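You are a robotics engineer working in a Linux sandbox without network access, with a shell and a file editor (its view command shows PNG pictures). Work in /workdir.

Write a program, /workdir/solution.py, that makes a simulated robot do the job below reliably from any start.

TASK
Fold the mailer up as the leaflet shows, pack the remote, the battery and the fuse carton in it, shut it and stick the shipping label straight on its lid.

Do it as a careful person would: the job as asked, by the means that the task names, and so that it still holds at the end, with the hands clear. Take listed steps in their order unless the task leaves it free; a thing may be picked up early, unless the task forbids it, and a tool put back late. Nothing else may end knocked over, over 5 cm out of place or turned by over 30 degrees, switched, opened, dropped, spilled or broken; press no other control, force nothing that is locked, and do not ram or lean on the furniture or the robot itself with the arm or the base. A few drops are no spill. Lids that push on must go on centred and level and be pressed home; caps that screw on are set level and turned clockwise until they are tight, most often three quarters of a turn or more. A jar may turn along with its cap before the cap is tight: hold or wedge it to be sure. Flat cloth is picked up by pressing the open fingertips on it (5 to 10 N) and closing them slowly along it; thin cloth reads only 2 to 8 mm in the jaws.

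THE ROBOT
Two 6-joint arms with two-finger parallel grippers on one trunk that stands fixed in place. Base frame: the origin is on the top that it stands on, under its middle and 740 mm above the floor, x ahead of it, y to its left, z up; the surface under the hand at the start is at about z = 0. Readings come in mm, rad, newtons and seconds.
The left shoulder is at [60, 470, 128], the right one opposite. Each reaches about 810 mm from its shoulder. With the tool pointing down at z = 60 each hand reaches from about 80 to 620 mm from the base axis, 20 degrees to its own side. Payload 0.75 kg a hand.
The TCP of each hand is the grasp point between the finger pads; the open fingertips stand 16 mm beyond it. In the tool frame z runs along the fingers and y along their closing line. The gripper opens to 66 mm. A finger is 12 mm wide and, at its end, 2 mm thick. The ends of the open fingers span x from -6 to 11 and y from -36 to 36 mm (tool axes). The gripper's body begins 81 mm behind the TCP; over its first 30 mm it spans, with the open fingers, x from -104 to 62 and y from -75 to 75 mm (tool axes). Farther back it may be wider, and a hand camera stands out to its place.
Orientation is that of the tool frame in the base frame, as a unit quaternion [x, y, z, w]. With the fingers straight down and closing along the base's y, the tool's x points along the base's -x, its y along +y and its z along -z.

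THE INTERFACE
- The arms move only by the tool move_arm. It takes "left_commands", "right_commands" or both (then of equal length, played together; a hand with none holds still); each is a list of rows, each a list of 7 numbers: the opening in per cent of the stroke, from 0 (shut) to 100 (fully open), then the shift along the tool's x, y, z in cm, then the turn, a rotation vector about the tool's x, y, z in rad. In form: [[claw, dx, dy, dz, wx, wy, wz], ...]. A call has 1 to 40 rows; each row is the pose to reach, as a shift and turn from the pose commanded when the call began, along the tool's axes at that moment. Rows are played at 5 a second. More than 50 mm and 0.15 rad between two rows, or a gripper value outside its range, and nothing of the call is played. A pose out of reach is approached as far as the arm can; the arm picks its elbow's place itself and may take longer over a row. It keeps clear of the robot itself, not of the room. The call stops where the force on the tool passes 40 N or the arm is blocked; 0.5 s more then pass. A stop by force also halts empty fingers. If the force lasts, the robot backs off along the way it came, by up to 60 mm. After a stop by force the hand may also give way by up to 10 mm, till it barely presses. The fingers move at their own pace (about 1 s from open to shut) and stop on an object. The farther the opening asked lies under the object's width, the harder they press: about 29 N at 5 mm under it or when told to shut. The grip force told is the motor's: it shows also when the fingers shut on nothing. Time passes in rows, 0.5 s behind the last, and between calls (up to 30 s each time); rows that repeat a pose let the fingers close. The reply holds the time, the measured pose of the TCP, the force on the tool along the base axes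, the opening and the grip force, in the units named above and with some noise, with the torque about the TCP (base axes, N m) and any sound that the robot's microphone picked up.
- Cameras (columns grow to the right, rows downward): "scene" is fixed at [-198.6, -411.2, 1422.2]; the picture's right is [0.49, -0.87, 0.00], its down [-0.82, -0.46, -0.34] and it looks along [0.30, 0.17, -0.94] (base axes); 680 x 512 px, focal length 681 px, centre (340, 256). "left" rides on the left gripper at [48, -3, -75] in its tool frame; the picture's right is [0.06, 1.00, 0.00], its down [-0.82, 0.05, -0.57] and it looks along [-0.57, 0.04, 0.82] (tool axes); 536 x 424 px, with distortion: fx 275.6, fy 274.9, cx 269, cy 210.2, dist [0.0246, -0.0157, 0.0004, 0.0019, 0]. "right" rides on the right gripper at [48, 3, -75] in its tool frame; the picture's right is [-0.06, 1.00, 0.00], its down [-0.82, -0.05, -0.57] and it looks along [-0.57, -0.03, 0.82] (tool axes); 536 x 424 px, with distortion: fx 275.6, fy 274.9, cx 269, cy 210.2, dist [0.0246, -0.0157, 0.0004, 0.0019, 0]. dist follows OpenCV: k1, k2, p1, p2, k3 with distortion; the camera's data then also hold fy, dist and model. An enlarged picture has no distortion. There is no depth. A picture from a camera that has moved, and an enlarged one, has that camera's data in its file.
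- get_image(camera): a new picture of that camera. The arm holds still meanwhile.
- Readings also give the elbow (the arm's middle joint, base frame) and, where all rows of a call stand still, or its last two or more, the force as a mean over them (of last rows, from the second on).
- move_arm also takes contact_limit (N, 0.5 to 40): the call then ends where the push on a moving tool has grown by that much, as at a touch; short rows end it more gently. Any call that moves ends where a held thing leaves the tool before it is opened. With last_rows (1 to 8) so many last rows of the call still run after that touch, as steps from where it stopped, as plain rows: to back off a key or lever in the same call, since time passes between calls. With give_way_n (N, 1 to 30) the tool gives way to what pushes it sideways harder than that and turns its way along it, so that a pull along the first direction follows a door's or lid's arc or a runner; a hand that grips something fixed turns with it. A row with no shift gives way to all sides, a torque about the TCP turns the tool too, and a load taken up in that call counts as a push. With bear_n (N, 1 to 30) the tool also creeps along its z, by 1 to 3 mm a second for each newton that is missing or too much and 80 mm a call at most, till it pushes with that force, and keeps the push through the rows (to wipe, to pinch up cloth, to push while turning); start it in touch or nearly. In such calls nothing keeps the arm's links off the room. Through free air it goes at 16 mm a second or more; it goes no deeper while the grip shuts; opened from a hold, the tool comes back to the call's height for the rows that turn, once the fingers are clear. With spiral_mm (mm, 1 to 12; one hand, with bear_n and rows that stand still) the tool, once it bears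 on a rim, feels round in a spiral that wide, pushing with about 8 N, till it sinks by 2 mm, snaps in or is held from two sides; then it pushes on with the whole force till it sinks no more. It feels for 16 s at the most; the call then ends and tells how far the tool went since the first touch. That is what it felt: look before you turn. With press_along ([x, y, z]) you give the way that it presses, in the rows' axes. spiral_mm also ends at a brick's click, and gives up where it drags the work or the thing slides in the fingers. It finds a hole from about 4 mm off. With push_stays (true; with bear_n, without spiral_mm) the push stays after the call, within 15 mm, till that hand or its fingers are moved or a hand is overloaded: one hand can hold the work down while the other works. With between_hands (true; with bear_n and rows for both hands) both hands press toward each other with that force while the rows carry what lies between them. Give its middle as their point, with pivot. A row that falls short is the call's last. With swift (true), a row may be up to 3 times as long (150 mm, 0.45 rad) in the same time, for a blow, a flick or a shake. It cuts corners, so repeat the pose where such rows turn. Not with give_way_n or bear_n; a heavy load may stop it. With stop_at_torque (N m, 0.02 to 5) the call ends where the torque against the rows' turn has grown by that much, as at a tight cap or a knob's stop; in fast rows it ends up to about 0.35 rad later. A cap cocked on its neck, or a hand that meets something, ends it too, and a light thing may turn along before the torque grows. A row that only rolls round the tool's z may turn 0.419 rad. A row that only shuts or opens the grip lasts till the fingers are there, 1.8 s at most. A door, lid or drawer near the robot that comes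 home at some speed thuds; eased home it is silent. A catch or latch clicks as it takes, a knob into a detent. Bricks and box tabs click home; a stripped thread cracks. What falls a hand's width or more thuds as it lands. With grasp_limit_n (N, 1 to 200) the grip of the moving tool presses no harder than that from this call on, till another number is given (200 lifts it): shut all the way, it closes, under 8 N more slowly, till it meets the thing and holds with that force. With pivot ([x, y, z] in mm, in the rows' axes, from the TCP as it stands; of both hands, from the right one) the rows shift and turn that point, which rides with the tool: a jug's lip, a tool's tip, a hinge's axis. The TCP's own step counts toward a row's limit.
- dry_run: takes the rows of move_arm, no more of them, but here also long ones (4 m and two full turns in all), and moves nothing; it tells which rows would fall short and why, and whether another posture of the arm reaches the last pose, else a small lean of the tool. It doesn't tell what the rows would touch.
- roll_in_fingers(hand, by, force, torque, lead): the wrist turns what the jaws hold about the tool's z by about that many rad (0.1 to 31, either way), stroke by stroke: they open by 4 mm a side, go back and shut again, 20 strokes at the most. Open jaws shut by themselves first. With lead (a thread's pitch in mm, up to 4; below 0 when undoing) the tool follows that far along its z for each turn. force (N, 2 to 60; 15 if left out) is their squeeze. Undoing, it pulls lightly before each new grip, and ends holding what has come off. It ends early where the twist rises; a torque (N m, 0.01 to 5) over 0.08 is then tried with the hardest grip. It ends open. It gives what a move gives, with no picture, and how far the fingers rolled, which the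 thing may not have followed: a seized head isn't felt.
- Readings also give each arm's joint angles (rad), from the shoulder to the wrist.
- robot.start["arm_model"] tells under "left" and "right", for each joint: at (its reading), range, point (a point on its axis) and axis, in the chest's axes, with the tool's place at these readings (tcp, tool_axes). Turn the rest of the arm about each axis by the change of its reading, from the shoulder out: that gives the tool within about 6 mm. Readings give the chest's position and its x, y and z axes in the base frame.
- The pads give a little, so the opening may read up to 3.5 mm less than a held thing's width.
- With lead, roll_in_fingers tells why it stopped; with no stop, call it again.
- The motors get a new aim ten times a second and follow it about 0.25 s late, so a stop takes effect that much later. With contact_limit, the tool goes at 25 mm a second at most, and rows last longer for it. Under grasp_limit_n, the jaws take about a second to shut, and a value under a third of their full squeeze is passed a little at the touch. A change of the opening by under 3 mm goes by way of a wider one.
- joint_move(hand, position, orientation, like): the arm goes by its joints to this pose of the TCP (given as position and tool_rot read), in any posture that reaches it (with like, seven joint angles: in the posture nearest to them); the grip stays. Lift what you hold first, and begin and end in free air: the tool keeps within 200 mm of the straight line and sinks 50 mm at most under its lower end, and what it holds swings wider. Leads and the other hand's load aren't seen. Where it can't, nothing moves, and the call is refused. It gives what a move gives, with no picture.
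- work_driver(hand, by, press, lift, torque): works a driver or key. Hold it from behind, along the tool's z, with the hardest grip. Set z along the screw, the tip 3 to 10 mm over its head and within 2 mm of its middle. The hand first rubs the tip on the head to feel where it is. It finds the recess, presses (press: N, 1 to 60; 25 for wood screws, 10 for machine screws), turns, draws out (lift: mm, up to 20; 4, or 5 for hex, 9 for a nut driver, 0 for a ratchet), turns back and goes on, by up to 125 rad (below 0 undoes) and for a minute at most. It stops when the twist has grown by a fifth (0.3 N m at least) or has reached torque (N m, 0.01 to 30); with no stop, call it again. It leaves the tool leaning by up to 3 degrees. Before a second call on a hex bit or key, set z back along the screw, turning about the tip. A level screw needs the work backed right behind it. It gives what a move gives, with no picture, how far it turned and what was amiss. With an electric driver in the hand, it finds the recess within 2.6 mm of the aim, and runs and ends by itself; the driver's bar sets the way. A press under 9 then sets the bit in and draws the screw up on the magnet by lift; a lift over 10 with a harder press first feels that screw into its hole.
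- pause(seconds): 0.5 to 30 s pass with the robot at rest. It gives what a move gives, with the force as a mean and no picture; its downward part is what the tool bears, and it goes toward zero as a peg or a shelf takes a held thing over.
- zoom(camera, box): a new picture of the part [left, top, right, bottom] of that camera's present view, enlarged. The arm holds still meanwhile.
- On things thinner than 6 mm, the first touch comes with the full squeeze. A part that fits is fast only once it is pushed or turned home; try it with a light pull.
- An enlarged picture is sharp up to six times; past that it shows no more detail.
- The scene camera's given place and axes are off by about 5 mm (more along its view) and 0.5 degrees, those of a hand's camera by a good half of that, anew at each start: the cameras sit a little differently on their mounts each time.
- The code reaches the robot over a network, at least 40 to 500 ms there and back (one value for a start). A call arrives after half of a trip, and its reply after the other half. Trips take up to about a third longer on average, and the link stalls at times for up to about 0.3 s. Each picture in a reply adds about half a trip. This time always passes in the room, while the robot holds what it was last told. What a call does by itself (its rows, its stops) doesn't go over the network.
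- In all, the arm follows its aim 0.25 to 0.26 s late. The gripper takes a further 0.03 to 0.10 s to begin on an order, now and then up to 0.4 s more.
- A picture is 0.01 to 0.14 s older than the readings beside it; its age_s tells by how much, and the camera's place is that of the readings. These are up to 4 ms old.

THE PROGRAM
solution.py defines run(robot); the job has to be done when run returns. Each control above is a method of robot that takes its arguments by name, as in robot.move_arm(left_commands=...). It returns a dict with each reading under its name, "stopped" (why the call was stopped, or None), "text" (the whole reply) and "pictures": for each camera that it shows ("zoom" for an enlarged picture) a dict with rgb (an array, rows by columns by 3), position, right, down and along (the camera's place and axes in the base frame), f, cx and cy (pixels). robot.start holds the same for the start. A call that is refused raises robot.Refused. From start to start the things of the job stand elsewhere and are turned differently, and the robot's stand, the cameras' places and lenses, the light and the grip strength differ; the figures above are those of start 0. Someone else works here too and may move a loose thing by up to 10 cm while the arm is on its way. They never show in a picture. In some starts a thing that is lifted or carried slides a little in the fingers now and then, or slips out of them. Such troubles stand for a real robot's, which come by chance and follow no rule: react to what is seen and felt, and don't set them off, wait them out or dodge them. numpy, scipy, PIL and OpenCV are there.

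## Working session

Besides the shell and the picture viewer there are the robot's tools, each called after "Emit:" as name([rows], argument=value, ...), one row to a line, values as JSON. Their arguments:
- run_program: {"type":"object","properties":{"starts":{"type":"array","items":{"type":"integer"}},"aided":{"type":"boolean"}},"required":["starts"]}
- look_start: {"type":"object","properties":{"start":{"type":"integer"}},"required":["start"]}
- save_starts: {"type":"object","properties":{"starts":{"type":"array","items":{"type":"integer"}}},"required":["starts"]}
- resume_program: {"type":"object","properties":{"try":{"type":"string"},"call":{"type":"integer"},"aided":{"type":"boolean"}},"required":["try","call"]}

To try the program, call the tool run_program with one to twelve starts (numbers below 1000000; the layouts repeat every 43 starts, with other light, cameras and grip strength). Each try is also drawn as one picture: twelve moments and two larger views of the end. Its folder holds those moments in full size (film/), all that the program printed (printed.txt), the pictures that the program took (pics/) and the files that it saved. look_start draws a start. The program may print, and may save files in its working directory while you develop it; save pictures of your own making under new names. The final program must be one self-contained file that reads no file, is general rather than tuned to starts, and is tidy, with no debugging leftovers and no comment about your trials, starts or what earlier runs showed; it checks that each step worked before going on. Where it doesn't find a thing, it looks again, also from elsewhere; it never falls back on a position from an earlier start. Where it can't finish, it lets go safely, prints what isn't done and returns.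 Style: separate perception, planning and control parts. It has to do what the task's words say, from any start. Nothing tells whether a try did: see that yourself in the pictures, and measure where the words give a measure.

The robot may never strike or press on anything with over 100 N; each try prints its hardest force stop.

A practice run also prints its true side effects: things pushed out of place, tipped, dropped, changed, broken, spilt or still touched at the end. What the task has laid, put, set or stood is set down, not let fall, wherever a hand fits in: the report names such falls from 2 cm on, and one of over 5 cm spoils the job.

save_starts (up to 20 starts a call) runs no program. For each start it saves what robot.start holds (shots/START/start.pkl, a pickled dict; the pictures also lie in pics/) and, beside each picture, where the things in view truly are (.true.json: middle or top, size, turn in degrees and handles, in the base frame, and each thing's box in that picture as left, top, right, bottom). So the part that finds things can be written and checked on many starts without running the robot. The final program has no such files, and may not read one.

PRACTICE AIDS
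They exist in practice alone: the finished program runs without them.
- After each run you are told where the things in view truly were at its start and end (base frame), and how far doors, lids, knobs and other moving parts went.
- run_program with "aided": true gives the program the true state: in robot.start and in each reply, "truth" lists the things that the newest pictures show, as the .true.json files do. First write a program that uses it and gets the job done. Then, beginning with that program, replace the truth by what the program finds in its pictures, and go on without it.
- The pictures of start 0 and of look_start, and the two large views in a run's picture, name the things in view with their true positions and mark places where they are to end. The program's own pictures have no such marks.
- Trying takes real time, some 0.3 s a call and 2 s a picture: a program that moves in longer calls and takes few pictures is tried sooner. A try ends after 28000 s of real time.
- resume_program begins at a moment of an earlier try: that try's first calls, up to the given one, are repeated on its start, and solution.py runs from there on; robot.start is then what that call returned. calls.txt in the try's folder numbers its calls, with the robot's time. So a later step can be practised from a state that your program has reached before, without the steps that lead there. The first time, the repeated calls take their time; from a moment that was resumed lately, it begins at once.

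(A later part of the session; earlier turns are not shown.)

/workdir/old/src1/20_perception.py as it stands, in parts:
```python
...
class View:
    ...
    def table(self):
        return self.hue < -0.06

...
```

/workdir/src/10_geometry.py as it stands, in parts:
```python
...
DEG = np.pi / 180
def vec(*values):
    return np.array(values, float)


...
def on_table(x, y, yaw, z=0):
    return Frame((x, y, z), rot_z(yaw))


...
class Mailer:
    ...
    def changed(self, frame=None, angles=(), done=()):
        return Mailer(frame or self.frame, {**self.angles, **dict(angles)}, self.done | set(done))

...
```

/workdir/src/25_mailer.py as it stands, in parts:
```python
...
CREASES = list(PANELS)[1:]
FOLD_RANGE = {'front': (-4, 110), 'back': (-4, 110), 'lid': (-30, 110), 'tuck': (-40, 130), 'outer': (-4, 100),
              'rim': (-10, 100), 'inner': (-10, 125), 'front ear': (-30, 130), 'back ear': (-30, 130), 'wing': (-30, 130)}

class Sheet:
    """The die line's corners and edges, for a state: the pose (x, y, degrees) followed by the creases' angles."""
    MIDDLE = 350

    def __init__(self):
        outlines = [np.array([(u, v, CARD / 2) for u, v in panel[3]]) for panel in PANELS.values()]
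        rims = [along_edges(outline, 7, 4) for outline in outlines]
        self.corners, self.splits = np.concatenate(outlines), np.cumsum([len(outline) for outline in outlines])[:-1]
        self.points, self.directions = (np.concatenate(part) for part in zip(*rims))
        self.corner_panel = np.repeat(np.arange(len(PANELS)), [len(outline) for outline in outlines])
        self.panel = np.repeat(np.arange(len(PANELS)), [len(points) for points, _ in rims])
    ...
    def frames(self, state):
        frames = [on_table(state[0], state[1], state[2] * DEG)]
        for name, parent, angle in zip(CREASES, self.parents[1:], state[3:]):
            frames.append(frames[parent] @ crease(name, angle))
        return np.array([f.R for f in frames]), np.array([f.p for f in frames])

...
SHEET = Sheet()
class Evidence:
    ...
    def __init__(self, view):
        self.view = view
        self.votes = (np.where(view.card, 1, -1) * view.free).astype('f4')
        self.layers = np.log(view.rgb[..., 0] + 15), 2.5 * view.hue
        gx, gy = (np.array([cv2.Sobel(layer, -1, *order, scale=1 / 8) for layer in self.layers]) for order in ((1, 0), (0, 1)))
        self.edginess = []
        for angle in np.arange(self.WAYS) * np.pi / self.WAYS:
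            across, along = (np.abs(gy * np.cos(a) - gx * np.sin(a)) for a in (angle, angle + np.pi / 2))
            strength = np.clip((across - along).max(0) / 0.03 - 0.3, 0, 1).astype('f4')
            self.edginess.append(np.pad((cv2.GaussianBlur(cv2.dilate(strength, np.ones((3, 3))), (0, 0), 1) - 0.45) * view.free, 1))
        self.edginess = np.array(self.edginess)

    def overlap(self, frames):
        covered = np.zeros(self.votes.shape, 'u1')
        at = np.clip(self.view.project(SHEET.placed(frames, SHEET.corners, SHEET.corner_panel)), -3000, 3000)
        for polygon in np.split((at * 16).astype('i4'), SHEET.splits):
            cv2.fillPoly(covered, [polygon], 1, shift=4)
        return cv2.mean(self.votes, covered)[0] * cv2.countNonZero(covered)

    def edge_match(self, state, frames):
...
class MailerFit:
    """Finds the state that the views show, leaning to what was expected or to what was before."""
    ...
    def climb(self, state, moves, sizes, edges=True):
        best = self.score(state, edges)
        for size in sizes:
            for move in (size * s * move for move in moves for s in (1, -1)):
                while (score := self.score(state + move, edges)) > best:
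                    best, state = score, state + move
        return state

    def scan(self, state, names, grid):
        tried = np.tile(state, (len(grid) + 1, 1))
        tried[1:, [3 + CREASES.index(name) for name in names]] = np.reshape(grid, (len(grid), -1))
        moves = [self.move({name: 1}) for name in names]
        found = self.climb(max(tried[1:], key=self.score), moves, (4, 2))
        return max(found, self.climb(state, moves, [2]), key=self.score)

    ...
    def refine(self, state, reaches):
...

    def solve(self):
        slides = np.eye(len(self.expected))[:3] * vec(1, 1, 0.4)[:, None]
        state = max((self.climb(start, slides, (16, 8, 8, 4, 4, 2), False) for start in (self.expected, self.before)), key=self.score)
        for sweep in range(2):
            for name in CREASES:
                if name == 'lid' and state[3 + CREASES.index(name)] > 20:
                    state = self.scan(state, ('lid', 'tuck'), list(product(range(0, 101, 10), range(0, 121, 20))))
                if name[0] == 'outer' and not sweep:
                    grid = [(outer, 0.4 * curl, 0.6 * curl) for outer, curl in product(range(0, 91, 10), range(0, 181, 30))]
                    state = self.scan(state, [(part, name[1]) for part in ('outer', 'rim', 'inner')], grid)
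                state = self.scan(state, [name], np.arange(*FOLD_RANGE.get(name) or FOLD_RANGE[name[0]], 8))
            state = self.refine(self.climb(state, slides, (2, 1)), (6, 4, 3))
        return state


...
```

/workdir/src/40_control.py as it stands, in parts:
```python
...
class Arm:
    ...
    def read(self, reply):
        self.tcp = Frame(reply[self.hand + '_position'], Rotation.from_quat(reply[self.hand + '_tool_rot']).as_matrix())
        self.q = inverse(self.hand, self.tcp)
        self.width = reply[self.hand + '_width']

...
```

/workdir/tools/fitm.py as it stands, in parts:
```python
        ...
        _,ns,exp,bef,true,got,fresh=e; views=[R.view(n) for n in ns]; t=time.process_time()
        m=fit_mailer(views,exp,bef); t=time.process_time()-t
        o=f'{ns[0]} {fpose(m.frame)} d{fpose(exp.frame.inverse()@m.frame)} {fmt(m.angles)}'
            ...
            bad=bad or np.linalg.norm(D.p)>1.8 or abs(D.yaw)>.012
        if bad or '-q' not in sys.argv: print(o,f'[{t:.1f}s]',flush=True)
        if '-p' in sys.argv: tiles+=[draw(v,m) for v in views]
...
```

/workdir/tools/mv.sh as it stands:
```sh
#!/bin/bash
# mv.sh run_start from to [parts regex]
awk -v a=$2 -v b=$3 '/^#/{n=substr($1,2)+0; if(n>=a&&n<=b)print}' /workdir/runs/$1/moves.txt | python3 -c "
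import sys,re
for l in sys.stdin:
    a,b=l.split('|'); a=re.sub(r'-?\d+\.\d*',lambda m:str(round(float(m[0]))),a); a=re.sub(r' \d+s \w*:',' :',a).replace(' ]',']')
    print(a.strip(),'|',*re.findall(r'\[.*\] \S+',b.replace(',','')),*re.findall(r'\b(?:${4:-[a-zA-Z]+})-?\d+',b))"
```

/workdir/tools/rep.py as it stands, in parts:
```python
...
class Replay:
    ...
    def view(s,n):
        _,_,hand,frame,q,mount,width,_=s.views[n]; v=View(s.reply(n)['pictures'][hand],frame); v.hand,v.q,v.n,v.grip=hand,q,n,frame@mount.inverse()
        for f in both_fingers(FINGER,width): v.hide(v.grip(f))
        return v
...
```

```bash
cd /workdir && python3 - <<'E'
s=open('src/25_mailer.py').read()
a=s.index('    def solve(self):')
s=s[:a]+'''    def sweep(self, state):
        """Tries each crease through its whole range."""
        for name in CREASES:
            if name == 'lid' and state[3 + CREASES.index(name)] > 20:
                state = self.scan(state, ('lid', 'tuck'), list(product(range(0, 101, 10), range(0, 121, 20))))
            if name[0] == 'outer':
                grid = [(outer, 0.4 * curl, 0.6 * curl) for outer, curl in product(range(0, 91, 10), range(0, 181, 30))]
                state = self.scan(state, [(part, name[1]) for part in ('outer', 'rim', 'inner')], grid)
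            elif name[0] != 'rim':
                state = self.scan(state, [name], np.arange(*FOLD_RANGE.get(name, (-32, 130)), 8))
        return state

    def doubt(self, state):
        """The share of the mailer's picture that the state gets wrong."""
        return max(e.mismatch(SHEET.frames(state)) for e in self.evidence)

    def settle(self, state):
        for _ in range(4):
            start = self.climb(state, SLIDES, (16, 8, 8, 4, 4, 2), False)
            state = self.refine(self.climb(self.sweep(start), SLIDES, (8, 4, 2, 1)), (6, 4, 3))
            if np.abs(state - start)[:3].max() < 4 and np.abs(state - start).max() < 25:
                break
        return state

    def solve(self):
        found = []
        for start, shift in [(self.expected, (0, 0)), (self.before, (0, 0))] + [(self.before, s) for s in product((30, -30), repeat=2)]:
            found.append(self.settle(start + shift @ SLIDES[:2]))
            if self.doubt(found[-1]) < SURE:
                break
        return max(found, key=self.score)


def fit_mailer(views, expected, before):
    """The mailer as the views show it, and the share of its picture that this leaves unexplained."""
    fit = MailerFit(views, expected, before)
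    x, y, yaw, *angles = state = fit.solve()
    return expected.changed(on_table(x, y, yaw * DEG), zip(CREASES, angles)), fit.doubt(state)


'''
a=s.index('FOLD_RANGE'); b=s.index('\n\nclass Sheet')
s=s[:a]+'''FOLD_RANGE = {'front': (-4, 110), 'back': (-4, 110), 'lid': (-30, 110)}
SLIDES = np.eye(3, 3 + len(CREASES)) * vec(1, 1, 0.4)[:, None]
SURE = 0.03
'''+s[b:]
s=s.replace('''    def overlap(self, frames):
        covered''','''    def covered(self, frames):
        covered''').replace('''        return cv2.mean(self.votes, covered)[0] * cv2.countNonZero(covered)
''','''        return covered

    def overlap(self, frames):
        covered = self.covered(frames)
        return cv2.mean(self.votes, covered)[0] * cv2.countNonZero(covered)

    def mismatch(self, frames):
        covered = self.covered(frames)
        near = cv2.dilate(covered, np.ones((41, 41))) > 0
        wrong = np.where(covered, self.view.table & (self.votes < 0), near & (self.votes > 0))
        return (cv2.erode(wrong.astype('u1'), np.ones((3, 3))).sum() + 50) / ((covered * self.votes > 0).sum() + 50)
''')
open('src/25_mailer.py','w').write(s)
f=open('tools/fitm.py').read()
f=f.replace("m=fit_mailer(","m,doubt=fit_mailer(").replace("f'[{t:.1f}s]'","f'[{t:.1f}s {doubt:.3f}]'").replace("if bad or '-q'","if bad or doubt>.02 or '-q'").replace(">9}",">25}")
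open('tools/fitm.py','w').write(f)
E
cd tools; ( (python3 fitm.py 033_start15 0 400; python3 fitm.py 033_start13 0 400 -q) > /tmp/o1.txt &  for s in 22 7 0 2; do echo $s; python3 fitm.py 033_start$s 0 330 -q; done > /tmp/o2.txt; wait); cat /tmp/o1.txt /tmp/o2.txt
```

```text
38 (299,12,-82.2) d(17,-3,0.8)  | ERR 0.4 0.3 0.0  [3.1s 0.002]
46 (300,14,-82.2) d(16,-2,0.8)  | ERR 0.4 0.0 -0.0  [2.2s 0.002]
54 (297,20,-82.3) d(9,-4,0.7)  | ERR 0.4 0.1 -0.1  [2.3s 0.002]
80 (301,22,-82.9) d(-1,4,-0.7) F79 feR-4 feL-4 | ERR 0.2 0.3 0.1  [2.6s 0.001]
101 (300,24,-82.6) d(-2,0,0.5) F75 B76 T-22 feR-4 feL-4 wL9 | ERR -0.1 0.7 0.1  [22.6s 0.031]
117 (308,19,-90.6) d(6,3,-8.2) F63 B76 T-22 feR-3 beL67 feL91 wL25 | ERR -0.4 0.1 0.1  [2.7s 0.019]
130 (313,13,-96.1) d(5,9,-5.2) F64 B76 T-24 feR-3 beL75 feL90 wL42 | ERR -0.0 -0.2 0.2  [2.4s 0.014]
147 (317,16,-92.0) d(-4,8,4.0) F63 B66 T-23 beR71 feR90 wR9 beL75 feL90 wL42 | ERR 0.6 0.3 0.1  [2.2s 0.007]
180 (316,9,-94.0) d(7,-5,-2.1) F81 B75 T-24 oR49 rR24 iR76 beR73 feR90 wR10 beL75 feL90 wL42 | ERR -0.3 0.6 0.0  [5.8s 0.016]
205 (321,-12,-101.6) d(21,-0,-6.4) F80 B76 L6 T-22 oR21 rR49 iR48 beR71 feR71 wR10 beL75 feL90 wL42 | ERR -0.2 0.4 0.0  [5.9s 0.009]
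218 (301,-3,-90.9) d(3,1,-0.9) F81 B71 L6 T-24 oR22 rR34 iR62 beR70 feR71 wR10 beL75 feL90 wL42 | ERR -0.4 -0.1 0.2  [4.5s 0.014]
231 (307,-6,-90.6) d(6,7,-0.6) F80 B69 L5 T-23 oR22 rR33 iR64 beR70 feR71 wR10 beL75 feL90 wL42 | ERR -0.3 0.2 0.0  [2.4s 0.018]
244 (299,-5,-89.3) d(5,-1,0.7) F69 B69 L5 T-23 oR23 rR32 iR64 beR71 feR73 wR10 beL75 feL90 wL42 | ERR -0.0 0.3 -0.0  [6.5s 0.015]
257 (299,-4,-89.5) d(4,-1,0.5) F68 B69 L5 T-23 oR24 rR29 iR67 beR70 feR72 wR9 beL75 feL90 wL42 | ERR -0.2 -0.0 0.0  [3.3s 0.015]
270 (298,-4,-89.5) d(4,-2,0.5) F68 B69 L5 T-23 oR23 rR32 iR64 beR71 feR73 wR10 beL75 feL90 wL42 | ERR -0.1 0.4 -0.0  [3.4s 0.015]
295 (268,-34,-81.7) d(31,-42,9.7) F69 B77 L7 T-21 oR22 rR49 iR51 beR66 feR73 wR11 beL75 feL89 wL42 | ERR 0.4 0.1 0.1  [36.3s 0.046]
319 (237,-66,-73.3) d(31,-42,10.7) F68 B76 L7 T-21 oR21 rR50 iR51 beR66 feR87 wR11 beL75 feL90 wL43 | ERR 0.1 0.6 -0.0  [31.9s 0.073]
366 (194,-51,-91.2) d(-24,-48,-14.9) F67 B71 L5 T-20 oR22 rR47 iR55 beR67 feR87 wR11 beL75 feL89 wL36 | ERR 0.1 0.3 0.2  [35.0s 0.091]
394 (170,27,-106.4) d(-63,-37,-14.8) F86 B80 L6 T-24 oR10 rR12 iR23 feR44 wR6 oL-23 rL20 iL6 beL104 feL110 wL37 | ERR -43.3 4.4 0.6 F19 B11 iR-43 beR-64 wR-6 beL28 feL21 wL4 [41.9s 0.387]
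72 (291,73,-82.6) d(-1,-2,1.5) F78 B76 feL-3 wL7 | ERR 0.4 0.8 -0.2  [2.2s 0.024]
250 (198,12,-73.3) d(37,-47,10.3) F77 B60 L4 oR24 rR47 iR49 beR70 feR83 wR41 beL80 feL90 wL51 | ERR 0.6 0.0 0.1  [6.2s 0.025]
22
196 (249,94,-65.0) d(-32,-13,20.1) F71 B59 T-16 beR82 feR69 wR21 beL83 feL90 wL60 | ERR 0.1 0.0 0.1  [18.1s 0.041]
257 (262,120,-66.4) d(11,-8,8.3) F74 B61 T-17 beR82 feR88 wR21 beL79 feL91 wL59 | ERR -0.2 -0.1 -0.0  [58.9s 0.040]
284 (280,131,-75.6) d(-3,3,-8.4) F78 B65 L9 T-7 oR-13 beR78 feR11 wR64 rL3 beL70 feL88 wL39 | ERR -0.0 1.3 0.4 L10 T9 wR43 beL-9 wL-22 [45.5s 0.113]
325 (296,127,-83.5) d(-127,-4,6.5) F63 B64 T-16 rR3 beR78 feR92 wR23 oL27 rL56 iL71 beL79 feL86 wL63 | ERR -0.3 -0.0 -0.1 oL27 [46.8s 0.054]
7
98 (295,90,-90.0) d(-2,0,1.0) F76 B76 T-6 wL11 | ERR 0.3 0.9 0.0 T4 [1.6s 0.016]
184 (259,85,-87.0) d(2,-2,-2.6) F80 B76 T-9 oR50 rR42 iR63 beR75 feR91 wR44 beL73 feL91 wL40 | ERR -0.5 -0.1 0.0  [5.6s 0.026]
257 (201,14,-78.2) d(28,-47,17.2) F78 B74 L7 T-11 oR20 rR31 iR71 beR66 feR86 wR39 beL72 feL91 wL40 | ERR -0.4 0.1 -0.2  [8.6s 0.024]
0
2
51 (335,-42,21.7) d(-7,-1,0.5) B3 L-5 iR-3 beL3 | ERR -0.1 0.0 -0.1 L-5 [1.4s 0.002]
130 (297,56,-82.1) d(0,2,0.9) F74 B76 T-11 wL10 | ERR -0.1 0.4 0.1 T4 [1.6s 0.029]
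```

```bash
cd /workdir && python3 - <<'E'
s=open('src/25_mailer.py').read()
s=s.replace('''        near = cv2.dilate(covered, np.ones((41, 41))) > 0
        wrong = np.where(covered, self.view.table & (self.votes < 0), near & (self.votes > 0))
''','''        wrong = np.where(covered, self.view.table & (self.votes < 0), self.over_table & (self.votes > 0))
''').replace('''        self.layers = np.log(view.rgb[..., 0] + 15), 2.5 * view.hue
''','''        table = cv2.findNonZero(cv2.erode(view.table.astype('u1'), np.ones((15, 15))))
        self.over_table = table is not None and cv2.fillConvexPoly(0 * view.free, cv2.convexHull(table), 1) > 0
        layers = np.log(view.rgb[..., 0] + 15), 2.5 * view.hue
''').replace("for layer in self.layers","for layer in layers").replace("SURE = 0.03","SURE = 0.04")
s=s.replace('''        for start, shift in [(self.expected, (0, 0)), (self.before, (0, 0))] + [(self.before, s) for s in product((30, -30), repeat=2)]:
            found.append(self.settle(start + shift @ SLIDES[:2]))
''','''        for start in [self.expected] + [self.before + shift @ SLIDES[:2] for shift in ((0, 0), (0, 45), (0, -45))]:
            found.append(self.settle(start))
''')
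open('src/25_mailer.py','w').write(s)
E
tools/mv.sh 033_start15 150 205 'F|B|oR|rR|iR' | cut -c1-190; cd tools; python3 fitm.py 033_start15 290 400 -q;  python3 fitm.py 033_start22 190 330 -q
```

```text
#152 :947 r[224 -27 19] e[-1 -2 -1] F[-1 1 2] w66 l[-28 -77 47] e[-2 -2 -2] F[2 1 2] w40 | [322 22 2] -91 F63 B66
#153 :950 l[-26 -59 50] e[0 0 -2] F[-7 -5 -1] w24 | [334 20 2] -91 F71 B66
#154 :950 l[-26 -58 51] e[0 1 0] F[-6 -3 0] w2 | [326 20 2] -91 F89 B66
#155 :950 l[-26 -58 77] e[0 1 -5] F[-1 0 -4] w2 | [325 21 15] -91 F78 B66
#156 :951 r[209 -23 20] e[2 2 -2] F[9 -3 1] w66 | [326 24 15] -91 F78 B66
#158 :952 r[129 -26 128] e[-1 0 0] F[-1 1 1] w66 l[-29 -59 51] e[-3 0 0] F[-2 -2 7] w2 | [325 24 2] -91 F91 B66 oR54 rR8 iR7
#159 :954 r[197 -1 59] e[-1 0 -1] F[-1 1 2] w66 l[-28 -59 52] e[-2 0 0] F[-4 -1 -1] w2 | [326 23 2] -91 F90 B66 oR24
#160 :955 l[-28 -58 52] e[-2 1 0] F[3 2 0] w30 | [326 23 2] -91 F80 B66 oR24
#161 :956 l[-25 -59 103] e[1 0 -4] F[-1 -1 -3] w30 | [326 23 2] -91 F80 B66 oR24
#162 :1004 l[-50 -5 97] e[0 0 -4] F[6 5 1] w0 | [326 23 2] -91 F80 B66 oR24
#163 :1005 l[-52 -4 14] e[-2 2 -1] F[1 1 2] w0 | [326 23 2] -91 F80 B66 oR24
#164 :1005 l[-53 -4 3] e[-3 1 0] F[0 2 20] w0 | [326 23 2] -91 F80 B66 oR24
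#165 :1006 r[37 -4 85] e[-1 -2 -1] F[-1 2 6] w30 l[-53 -4 3] e[-3 1 0] F[-4 1 18] w0 | [326 23 2] -91 F80 B65 oR90 rR62 iR26
#166 :1009 r[84 -4 86] e[1 -2 -5] F[-7 4 3] w66 l[-53 -4 3] e[-3 1 0] F[-5 1 19] w0 | [326 23 2] -91 F80 B65 oR81 rR62 iR24
#167 :1011 r[79 -4 68] e[-1 -2 -1] F[4 -2 4] w56 l[-53 -4 3] e[-3 1 0] F[-2 1 22] w0 | [326 23 2] -91 F80 B65 oR81 rR59 iR40
#168 :1012 l[-128 -21 110] e[2 -1 0] F[6 4 0] w0 | [326 23 2] -91 F80 oR81 rR59 iR40
#169 :971 l[-60 -35 61] e[0 -2 0] F[-6 -6 0] w50 | [326 23 2] -91 F91 oR81 rR59 iR41
#170 :973 l[-94 113 143] e[2 0 0] F[1 1 3] w66 | [327 23 2] -91 F80 oR81 rR59 iR41
#171 :974 l[-96 36 164] e[0 1 -3] F[4 7 2] w66 | [314 19 5] -84 F80 B73 oR87 rR57 iR40
#172 :1014 r[79 -2 42] e[-2 0 1] F[7 -2 4] w36 | [323 22 2] -89 F80 B80 oR91 rR64 iR76
#173 :1015 r[91 -3 39] e[-3 -1 4] F[-8 3 6] w14 | [325 23 8] -90 F80 B80 oR90 rR61 iR109
#174 :1016 r[93 -3 38] e[-2 -1 3] F[-4 2 6] w10 | [325 23 8] -91 F80 B81 oR90 rR60 iR115
#175 :1017 r[94 -3 37] e[-1 -1 2] F[2 -2 18] w8 | [326 23 8] -91 F81 B81 oR90 rR59 iR120
#176 :1018 r[93 -3 36] e[-2 -1 1] F[11 -4 18] w11 | [326 23 2] -91 F81 oR90 rR60 iR120
#177 :1019 r[96 -5 29] e[1 -3 -6] F[-8 3 -2] w16 | [327 16 6] -92 F81 B82 oR90 rR55 iR119
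#178 :1020 r[95 -3 33] e[0 -1 -2] F[-8 3 0] w46 | [327 7 2] -91 F81 B81 oR88 rR47 iR96
#179 :1023 r[228 15 250] e[-2 0 0] F[3 -4 -3] w66 l[-228 15 250] e[2 0 0] F[3 6 3] w66 | [320 14 2] -93 oR50 rR34 iR69
#186 :1002 r[81 -2 103] e[0 -1 -3] F[-6 3 0] w66 l[-189 -21 129] e[1 -1 -1] F[1 1 3] w0 | [320 14 2] -93 F80 B75 oR50 rR34 iR69
#187 :1004 l[-49 -6 100] e[1 -1 0] F[-6 -5 -2] w0 | [320 14 2] -93 oR50 rR34 iR69
#188 :1005 l[-49 -7 15] e[1 -2 0] F[1 1 2] w0 | [320 14 2] -93 F80 B75 rR34 iR69
#189 :1005 l[-50 -7 3] e[0 -2 0] F[2 1 17] w0 | [320 14 2] -93 F80 B75 rR34 iR69
#190 :1006 r[39 -2 82] e[1 0 -3] F[-1 1 5] w30 l[-50 -8 3] e[0 -2 0] F[-2 -3 19] w0 | [320 14 2] -93 F80 B74 oR73 rR36 iR73
#191 :1009 r[82 -4 84] e[-1 -1 -6] F[-8 3 0] w66 l[-50 -7 3] e[0 -2 0] F[-3 -3 21] w0 | [320 14 2] -93 F80 B74 oR24 iR71
#192 :1011 r[82 -3 64] e[2 -1 -5] F[4 -2 -1] w56 l[-50 -7 3] e[0 -2 0] F[1 1 22] w0 | [320 14 2] -93 F80 B74 oR10 rR39 iR85
#193 :1012 l[-129 -21 109] e[1 -1 -1] F[5 4 1] w0 | [320 14 2] -93 F80 oR11 rR39 iR84
#194 :971 l[-60 -34 62] e[1 0 1] F[-5 -4 0] w50 | [335 7 2] -100 F81 oR14 rR36 iR78
#195 :973 l[-98 116 150] e[-1 3 7] F[2 9 10] w66 | [327 -6 2] -101 F80 B60 oR22 rR34 iR70
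#196 :974 l[-95 36 164] e[2 0 -3] F[5 8 1] w66 | [326 -7 2] -101 F80 B76 oR23 rR34 iR68
#197 :1014 r[81 -3 37] e[0 0 -4] F[6 -4 0] w36 | [326 -7 2] -101 F80 B76 oR23 rR34 iR68
#198 :1015 r[96 -4 26] e[2 -2 -9] F[-7 3 -1] w12 | [326 -7 2] -101 F80 B76 oR23 rR34 iR68
#199 :1016 r[96 -4 26] e[1 -2 -9] F[-7 3 -1] w0 | [326 -7 2] -101 F80 B76 oR23 rR34 iR68
#200 :1017 r[101 -6 19] e[6 -4 -16] F[0 0 2] w0 | [326 -7 2] -101 F80 B76 oR23 rR34 iR68
#201 :1018 r[100 -8 12] e[5 -6 -24] F[8 -3 0] w0 | [326 -7 2] -101 F79 B76 oR23 rR34 iR68
#202 :1019 r[95 -3 29] e[0 -1 -6] F[-7 3 -1] w16 | [326 -7 2] -101 F79 B76 oR23 rR34 iR68
#203 :1020 r[95 -3 31] e[0 -1 -4] F[-7 3 -1] w45 | [326 -7 2] -101 F79 B76 oR22 rR32 iR65
#204 :1023 r[228 19 250] e[-2 4 0] F[4 -3 -3] w66 l[-228 16 250] e[2 1 0] F[3 7 3] w66 | [326 -7 2] -101 oR23 rR32 iR65
394 (170,27,-106.4) d(-63,-37,-14.8) F86 B80 L6 T-24 oR10 rR12 iR23 feR44 wR6 oL-23 rL20 iL6 beL104 feL110 wL37 | ERR -43.3 4.4 0.6 F19 B11 iR-43 beR-64 wR-6 beL28 feL21 wL4 [27.6s 0.361]
284 (304,141,-68.7) d(-3,29,-1.5) F56 B72 L5 T-18 oR83 rR59 iR-5 beR58 feR3 wR78 rL3 beL93 feL80 wL38 | ERR -3.7 27.1 7.3 F-22 B8 L6 rR59 beR-22 wR56 beL13 feL-10 wL-22 [36.1s 0.525]
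325 (296,127,-83.5) d(-127,-4,6.5) F63 B64 T-16 rR3 beR78 feR92 wR23 oL27 rL56 iL71 beL79 feL86 wL63 | ERR -0.3 -0.0 -0.1 oL27 [9.6s 0.011]
```

```bash
cd /workdir && for s in 15 2 13 5 7 22; do grep -E 'raise_front|raise_back' runs/033_start$s/moves.txt | sed 's/.*|//' | grep -oE '\b(F|B|feR)-?[0-9]+' | tr '\n' ' ' | sed -E 's/(\b[A-Za-z0-9-]+ [A-Za-z0-9-]+ )\1+/\1/g' | cut -c1-300; echo; done; grep -E 'raise_front' runs/033_start15/moves.txt | tail -4 | cut -c1-220; for s in 2 13 5 7; do grep -E 'square_walls' runs/033_start$s/moves.txt | head -3 | sed 's/.*|//' | grep -oE '\b(F|B)-?[0-9]+' | tr '\n' ' '; echo; done
```

```text
F10 F10 F10 F143 feR-17 F79 feR-4 feR-4 F79 F79 F79 F85 F83 B45 feR-4 F86 B19 F86 B18 feR-4 F84 B17 feR-4 F84 B17 feR-4 F84 B17 feR-4 F79 B17 feR-4 F79 B17 feR-4 F75 feR-4 B75 feR-4 feR-4 

F52 F22 F22 F142 feR-15 F79 F79 F84 F83 B45 F85 B19 F84 B17 F83 B17 F79 B17 B17 F74 B75 

F51 F21 F21 F142 feR-16 F79 feR-3 feR-3 F79 F79 F79 F83 F83 B45 feR-3 F85 B19 F85 B18 feR-3 F84 B17 feR-3 F84 B17 feR-3 F84 B17 feR-3 F79 B17 feR-3 F79 feR-3 B17 feR-3 F79 feR-3 B74 feR-3 feR-3 

F54 F24 F24 F143 F80 feR-4 feR-4 F80 feR-4 F85 feR-4 F83 B46 feR-4 F86 B19 feR-4 F85 B19 feR-4 F84 B17 feR-4 F84 B17 feR-4 F84 B17 feR-4 F80 B17 feR-4 F80 B17 feR-4 B17 F80 feR-4 feR-4 

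F55 F24 F24 F142 feR-15 F79 F79 F85 F83 B46 F85 B20 F84 B19 F84 B17 F79 B17 B16 F77 B75 

F10 F10 F10 F143 feR-19 F79 feR-6 feR-6 F79 F79 F79 F84 F83 B45 feR-6 F84 B19 feR-6 F84 B17 feR-6 F84 B17 feR-6 F84 B17 feR-6 F79 B16 feR-6 F79 feR-6 B16 feR-6 F79 feR-6 B75 feR-6 feR-6 

#75 140s raise_front:875 r[51 -108 18] e[0.8 -0.7 -0.4] F[-1 0 2] w66 | [304, 27, 2] -82 t0 F10
#77 147s raise_front:876 r[50 6 44] e[0.2 1.5 5.2] F[1 -3 8] w35 l[49 34 5] e[-1.3 1.5 2.9] F[-4 -2 23] w0 | [305, 27, 2] -82 t0 F143 feR-17
#78 148s raise_front:878 r[50 -57 59] e[-0.3 -0.4 -3.9] F[-7 3 -2] w41 l[49 33 5] e[-1.3 1.4 2.9] F[2 1 27] w0 | [305, 27, 2] -82 t0 F79 feR-4
#79 155s raise_front:880 r[228 16 251] e[-1.8 1.1 0.8] F[3 -4 -3] w66 l[-230 16 250] e[0.1 0.6 -0.3] F[4 5 4] w66 | [305, 27, 2] -82 t0 feR-4 feL-4
F87 B65 
F90 F80 F80 
F91 F81 F81 
F90 F80 F80 
```

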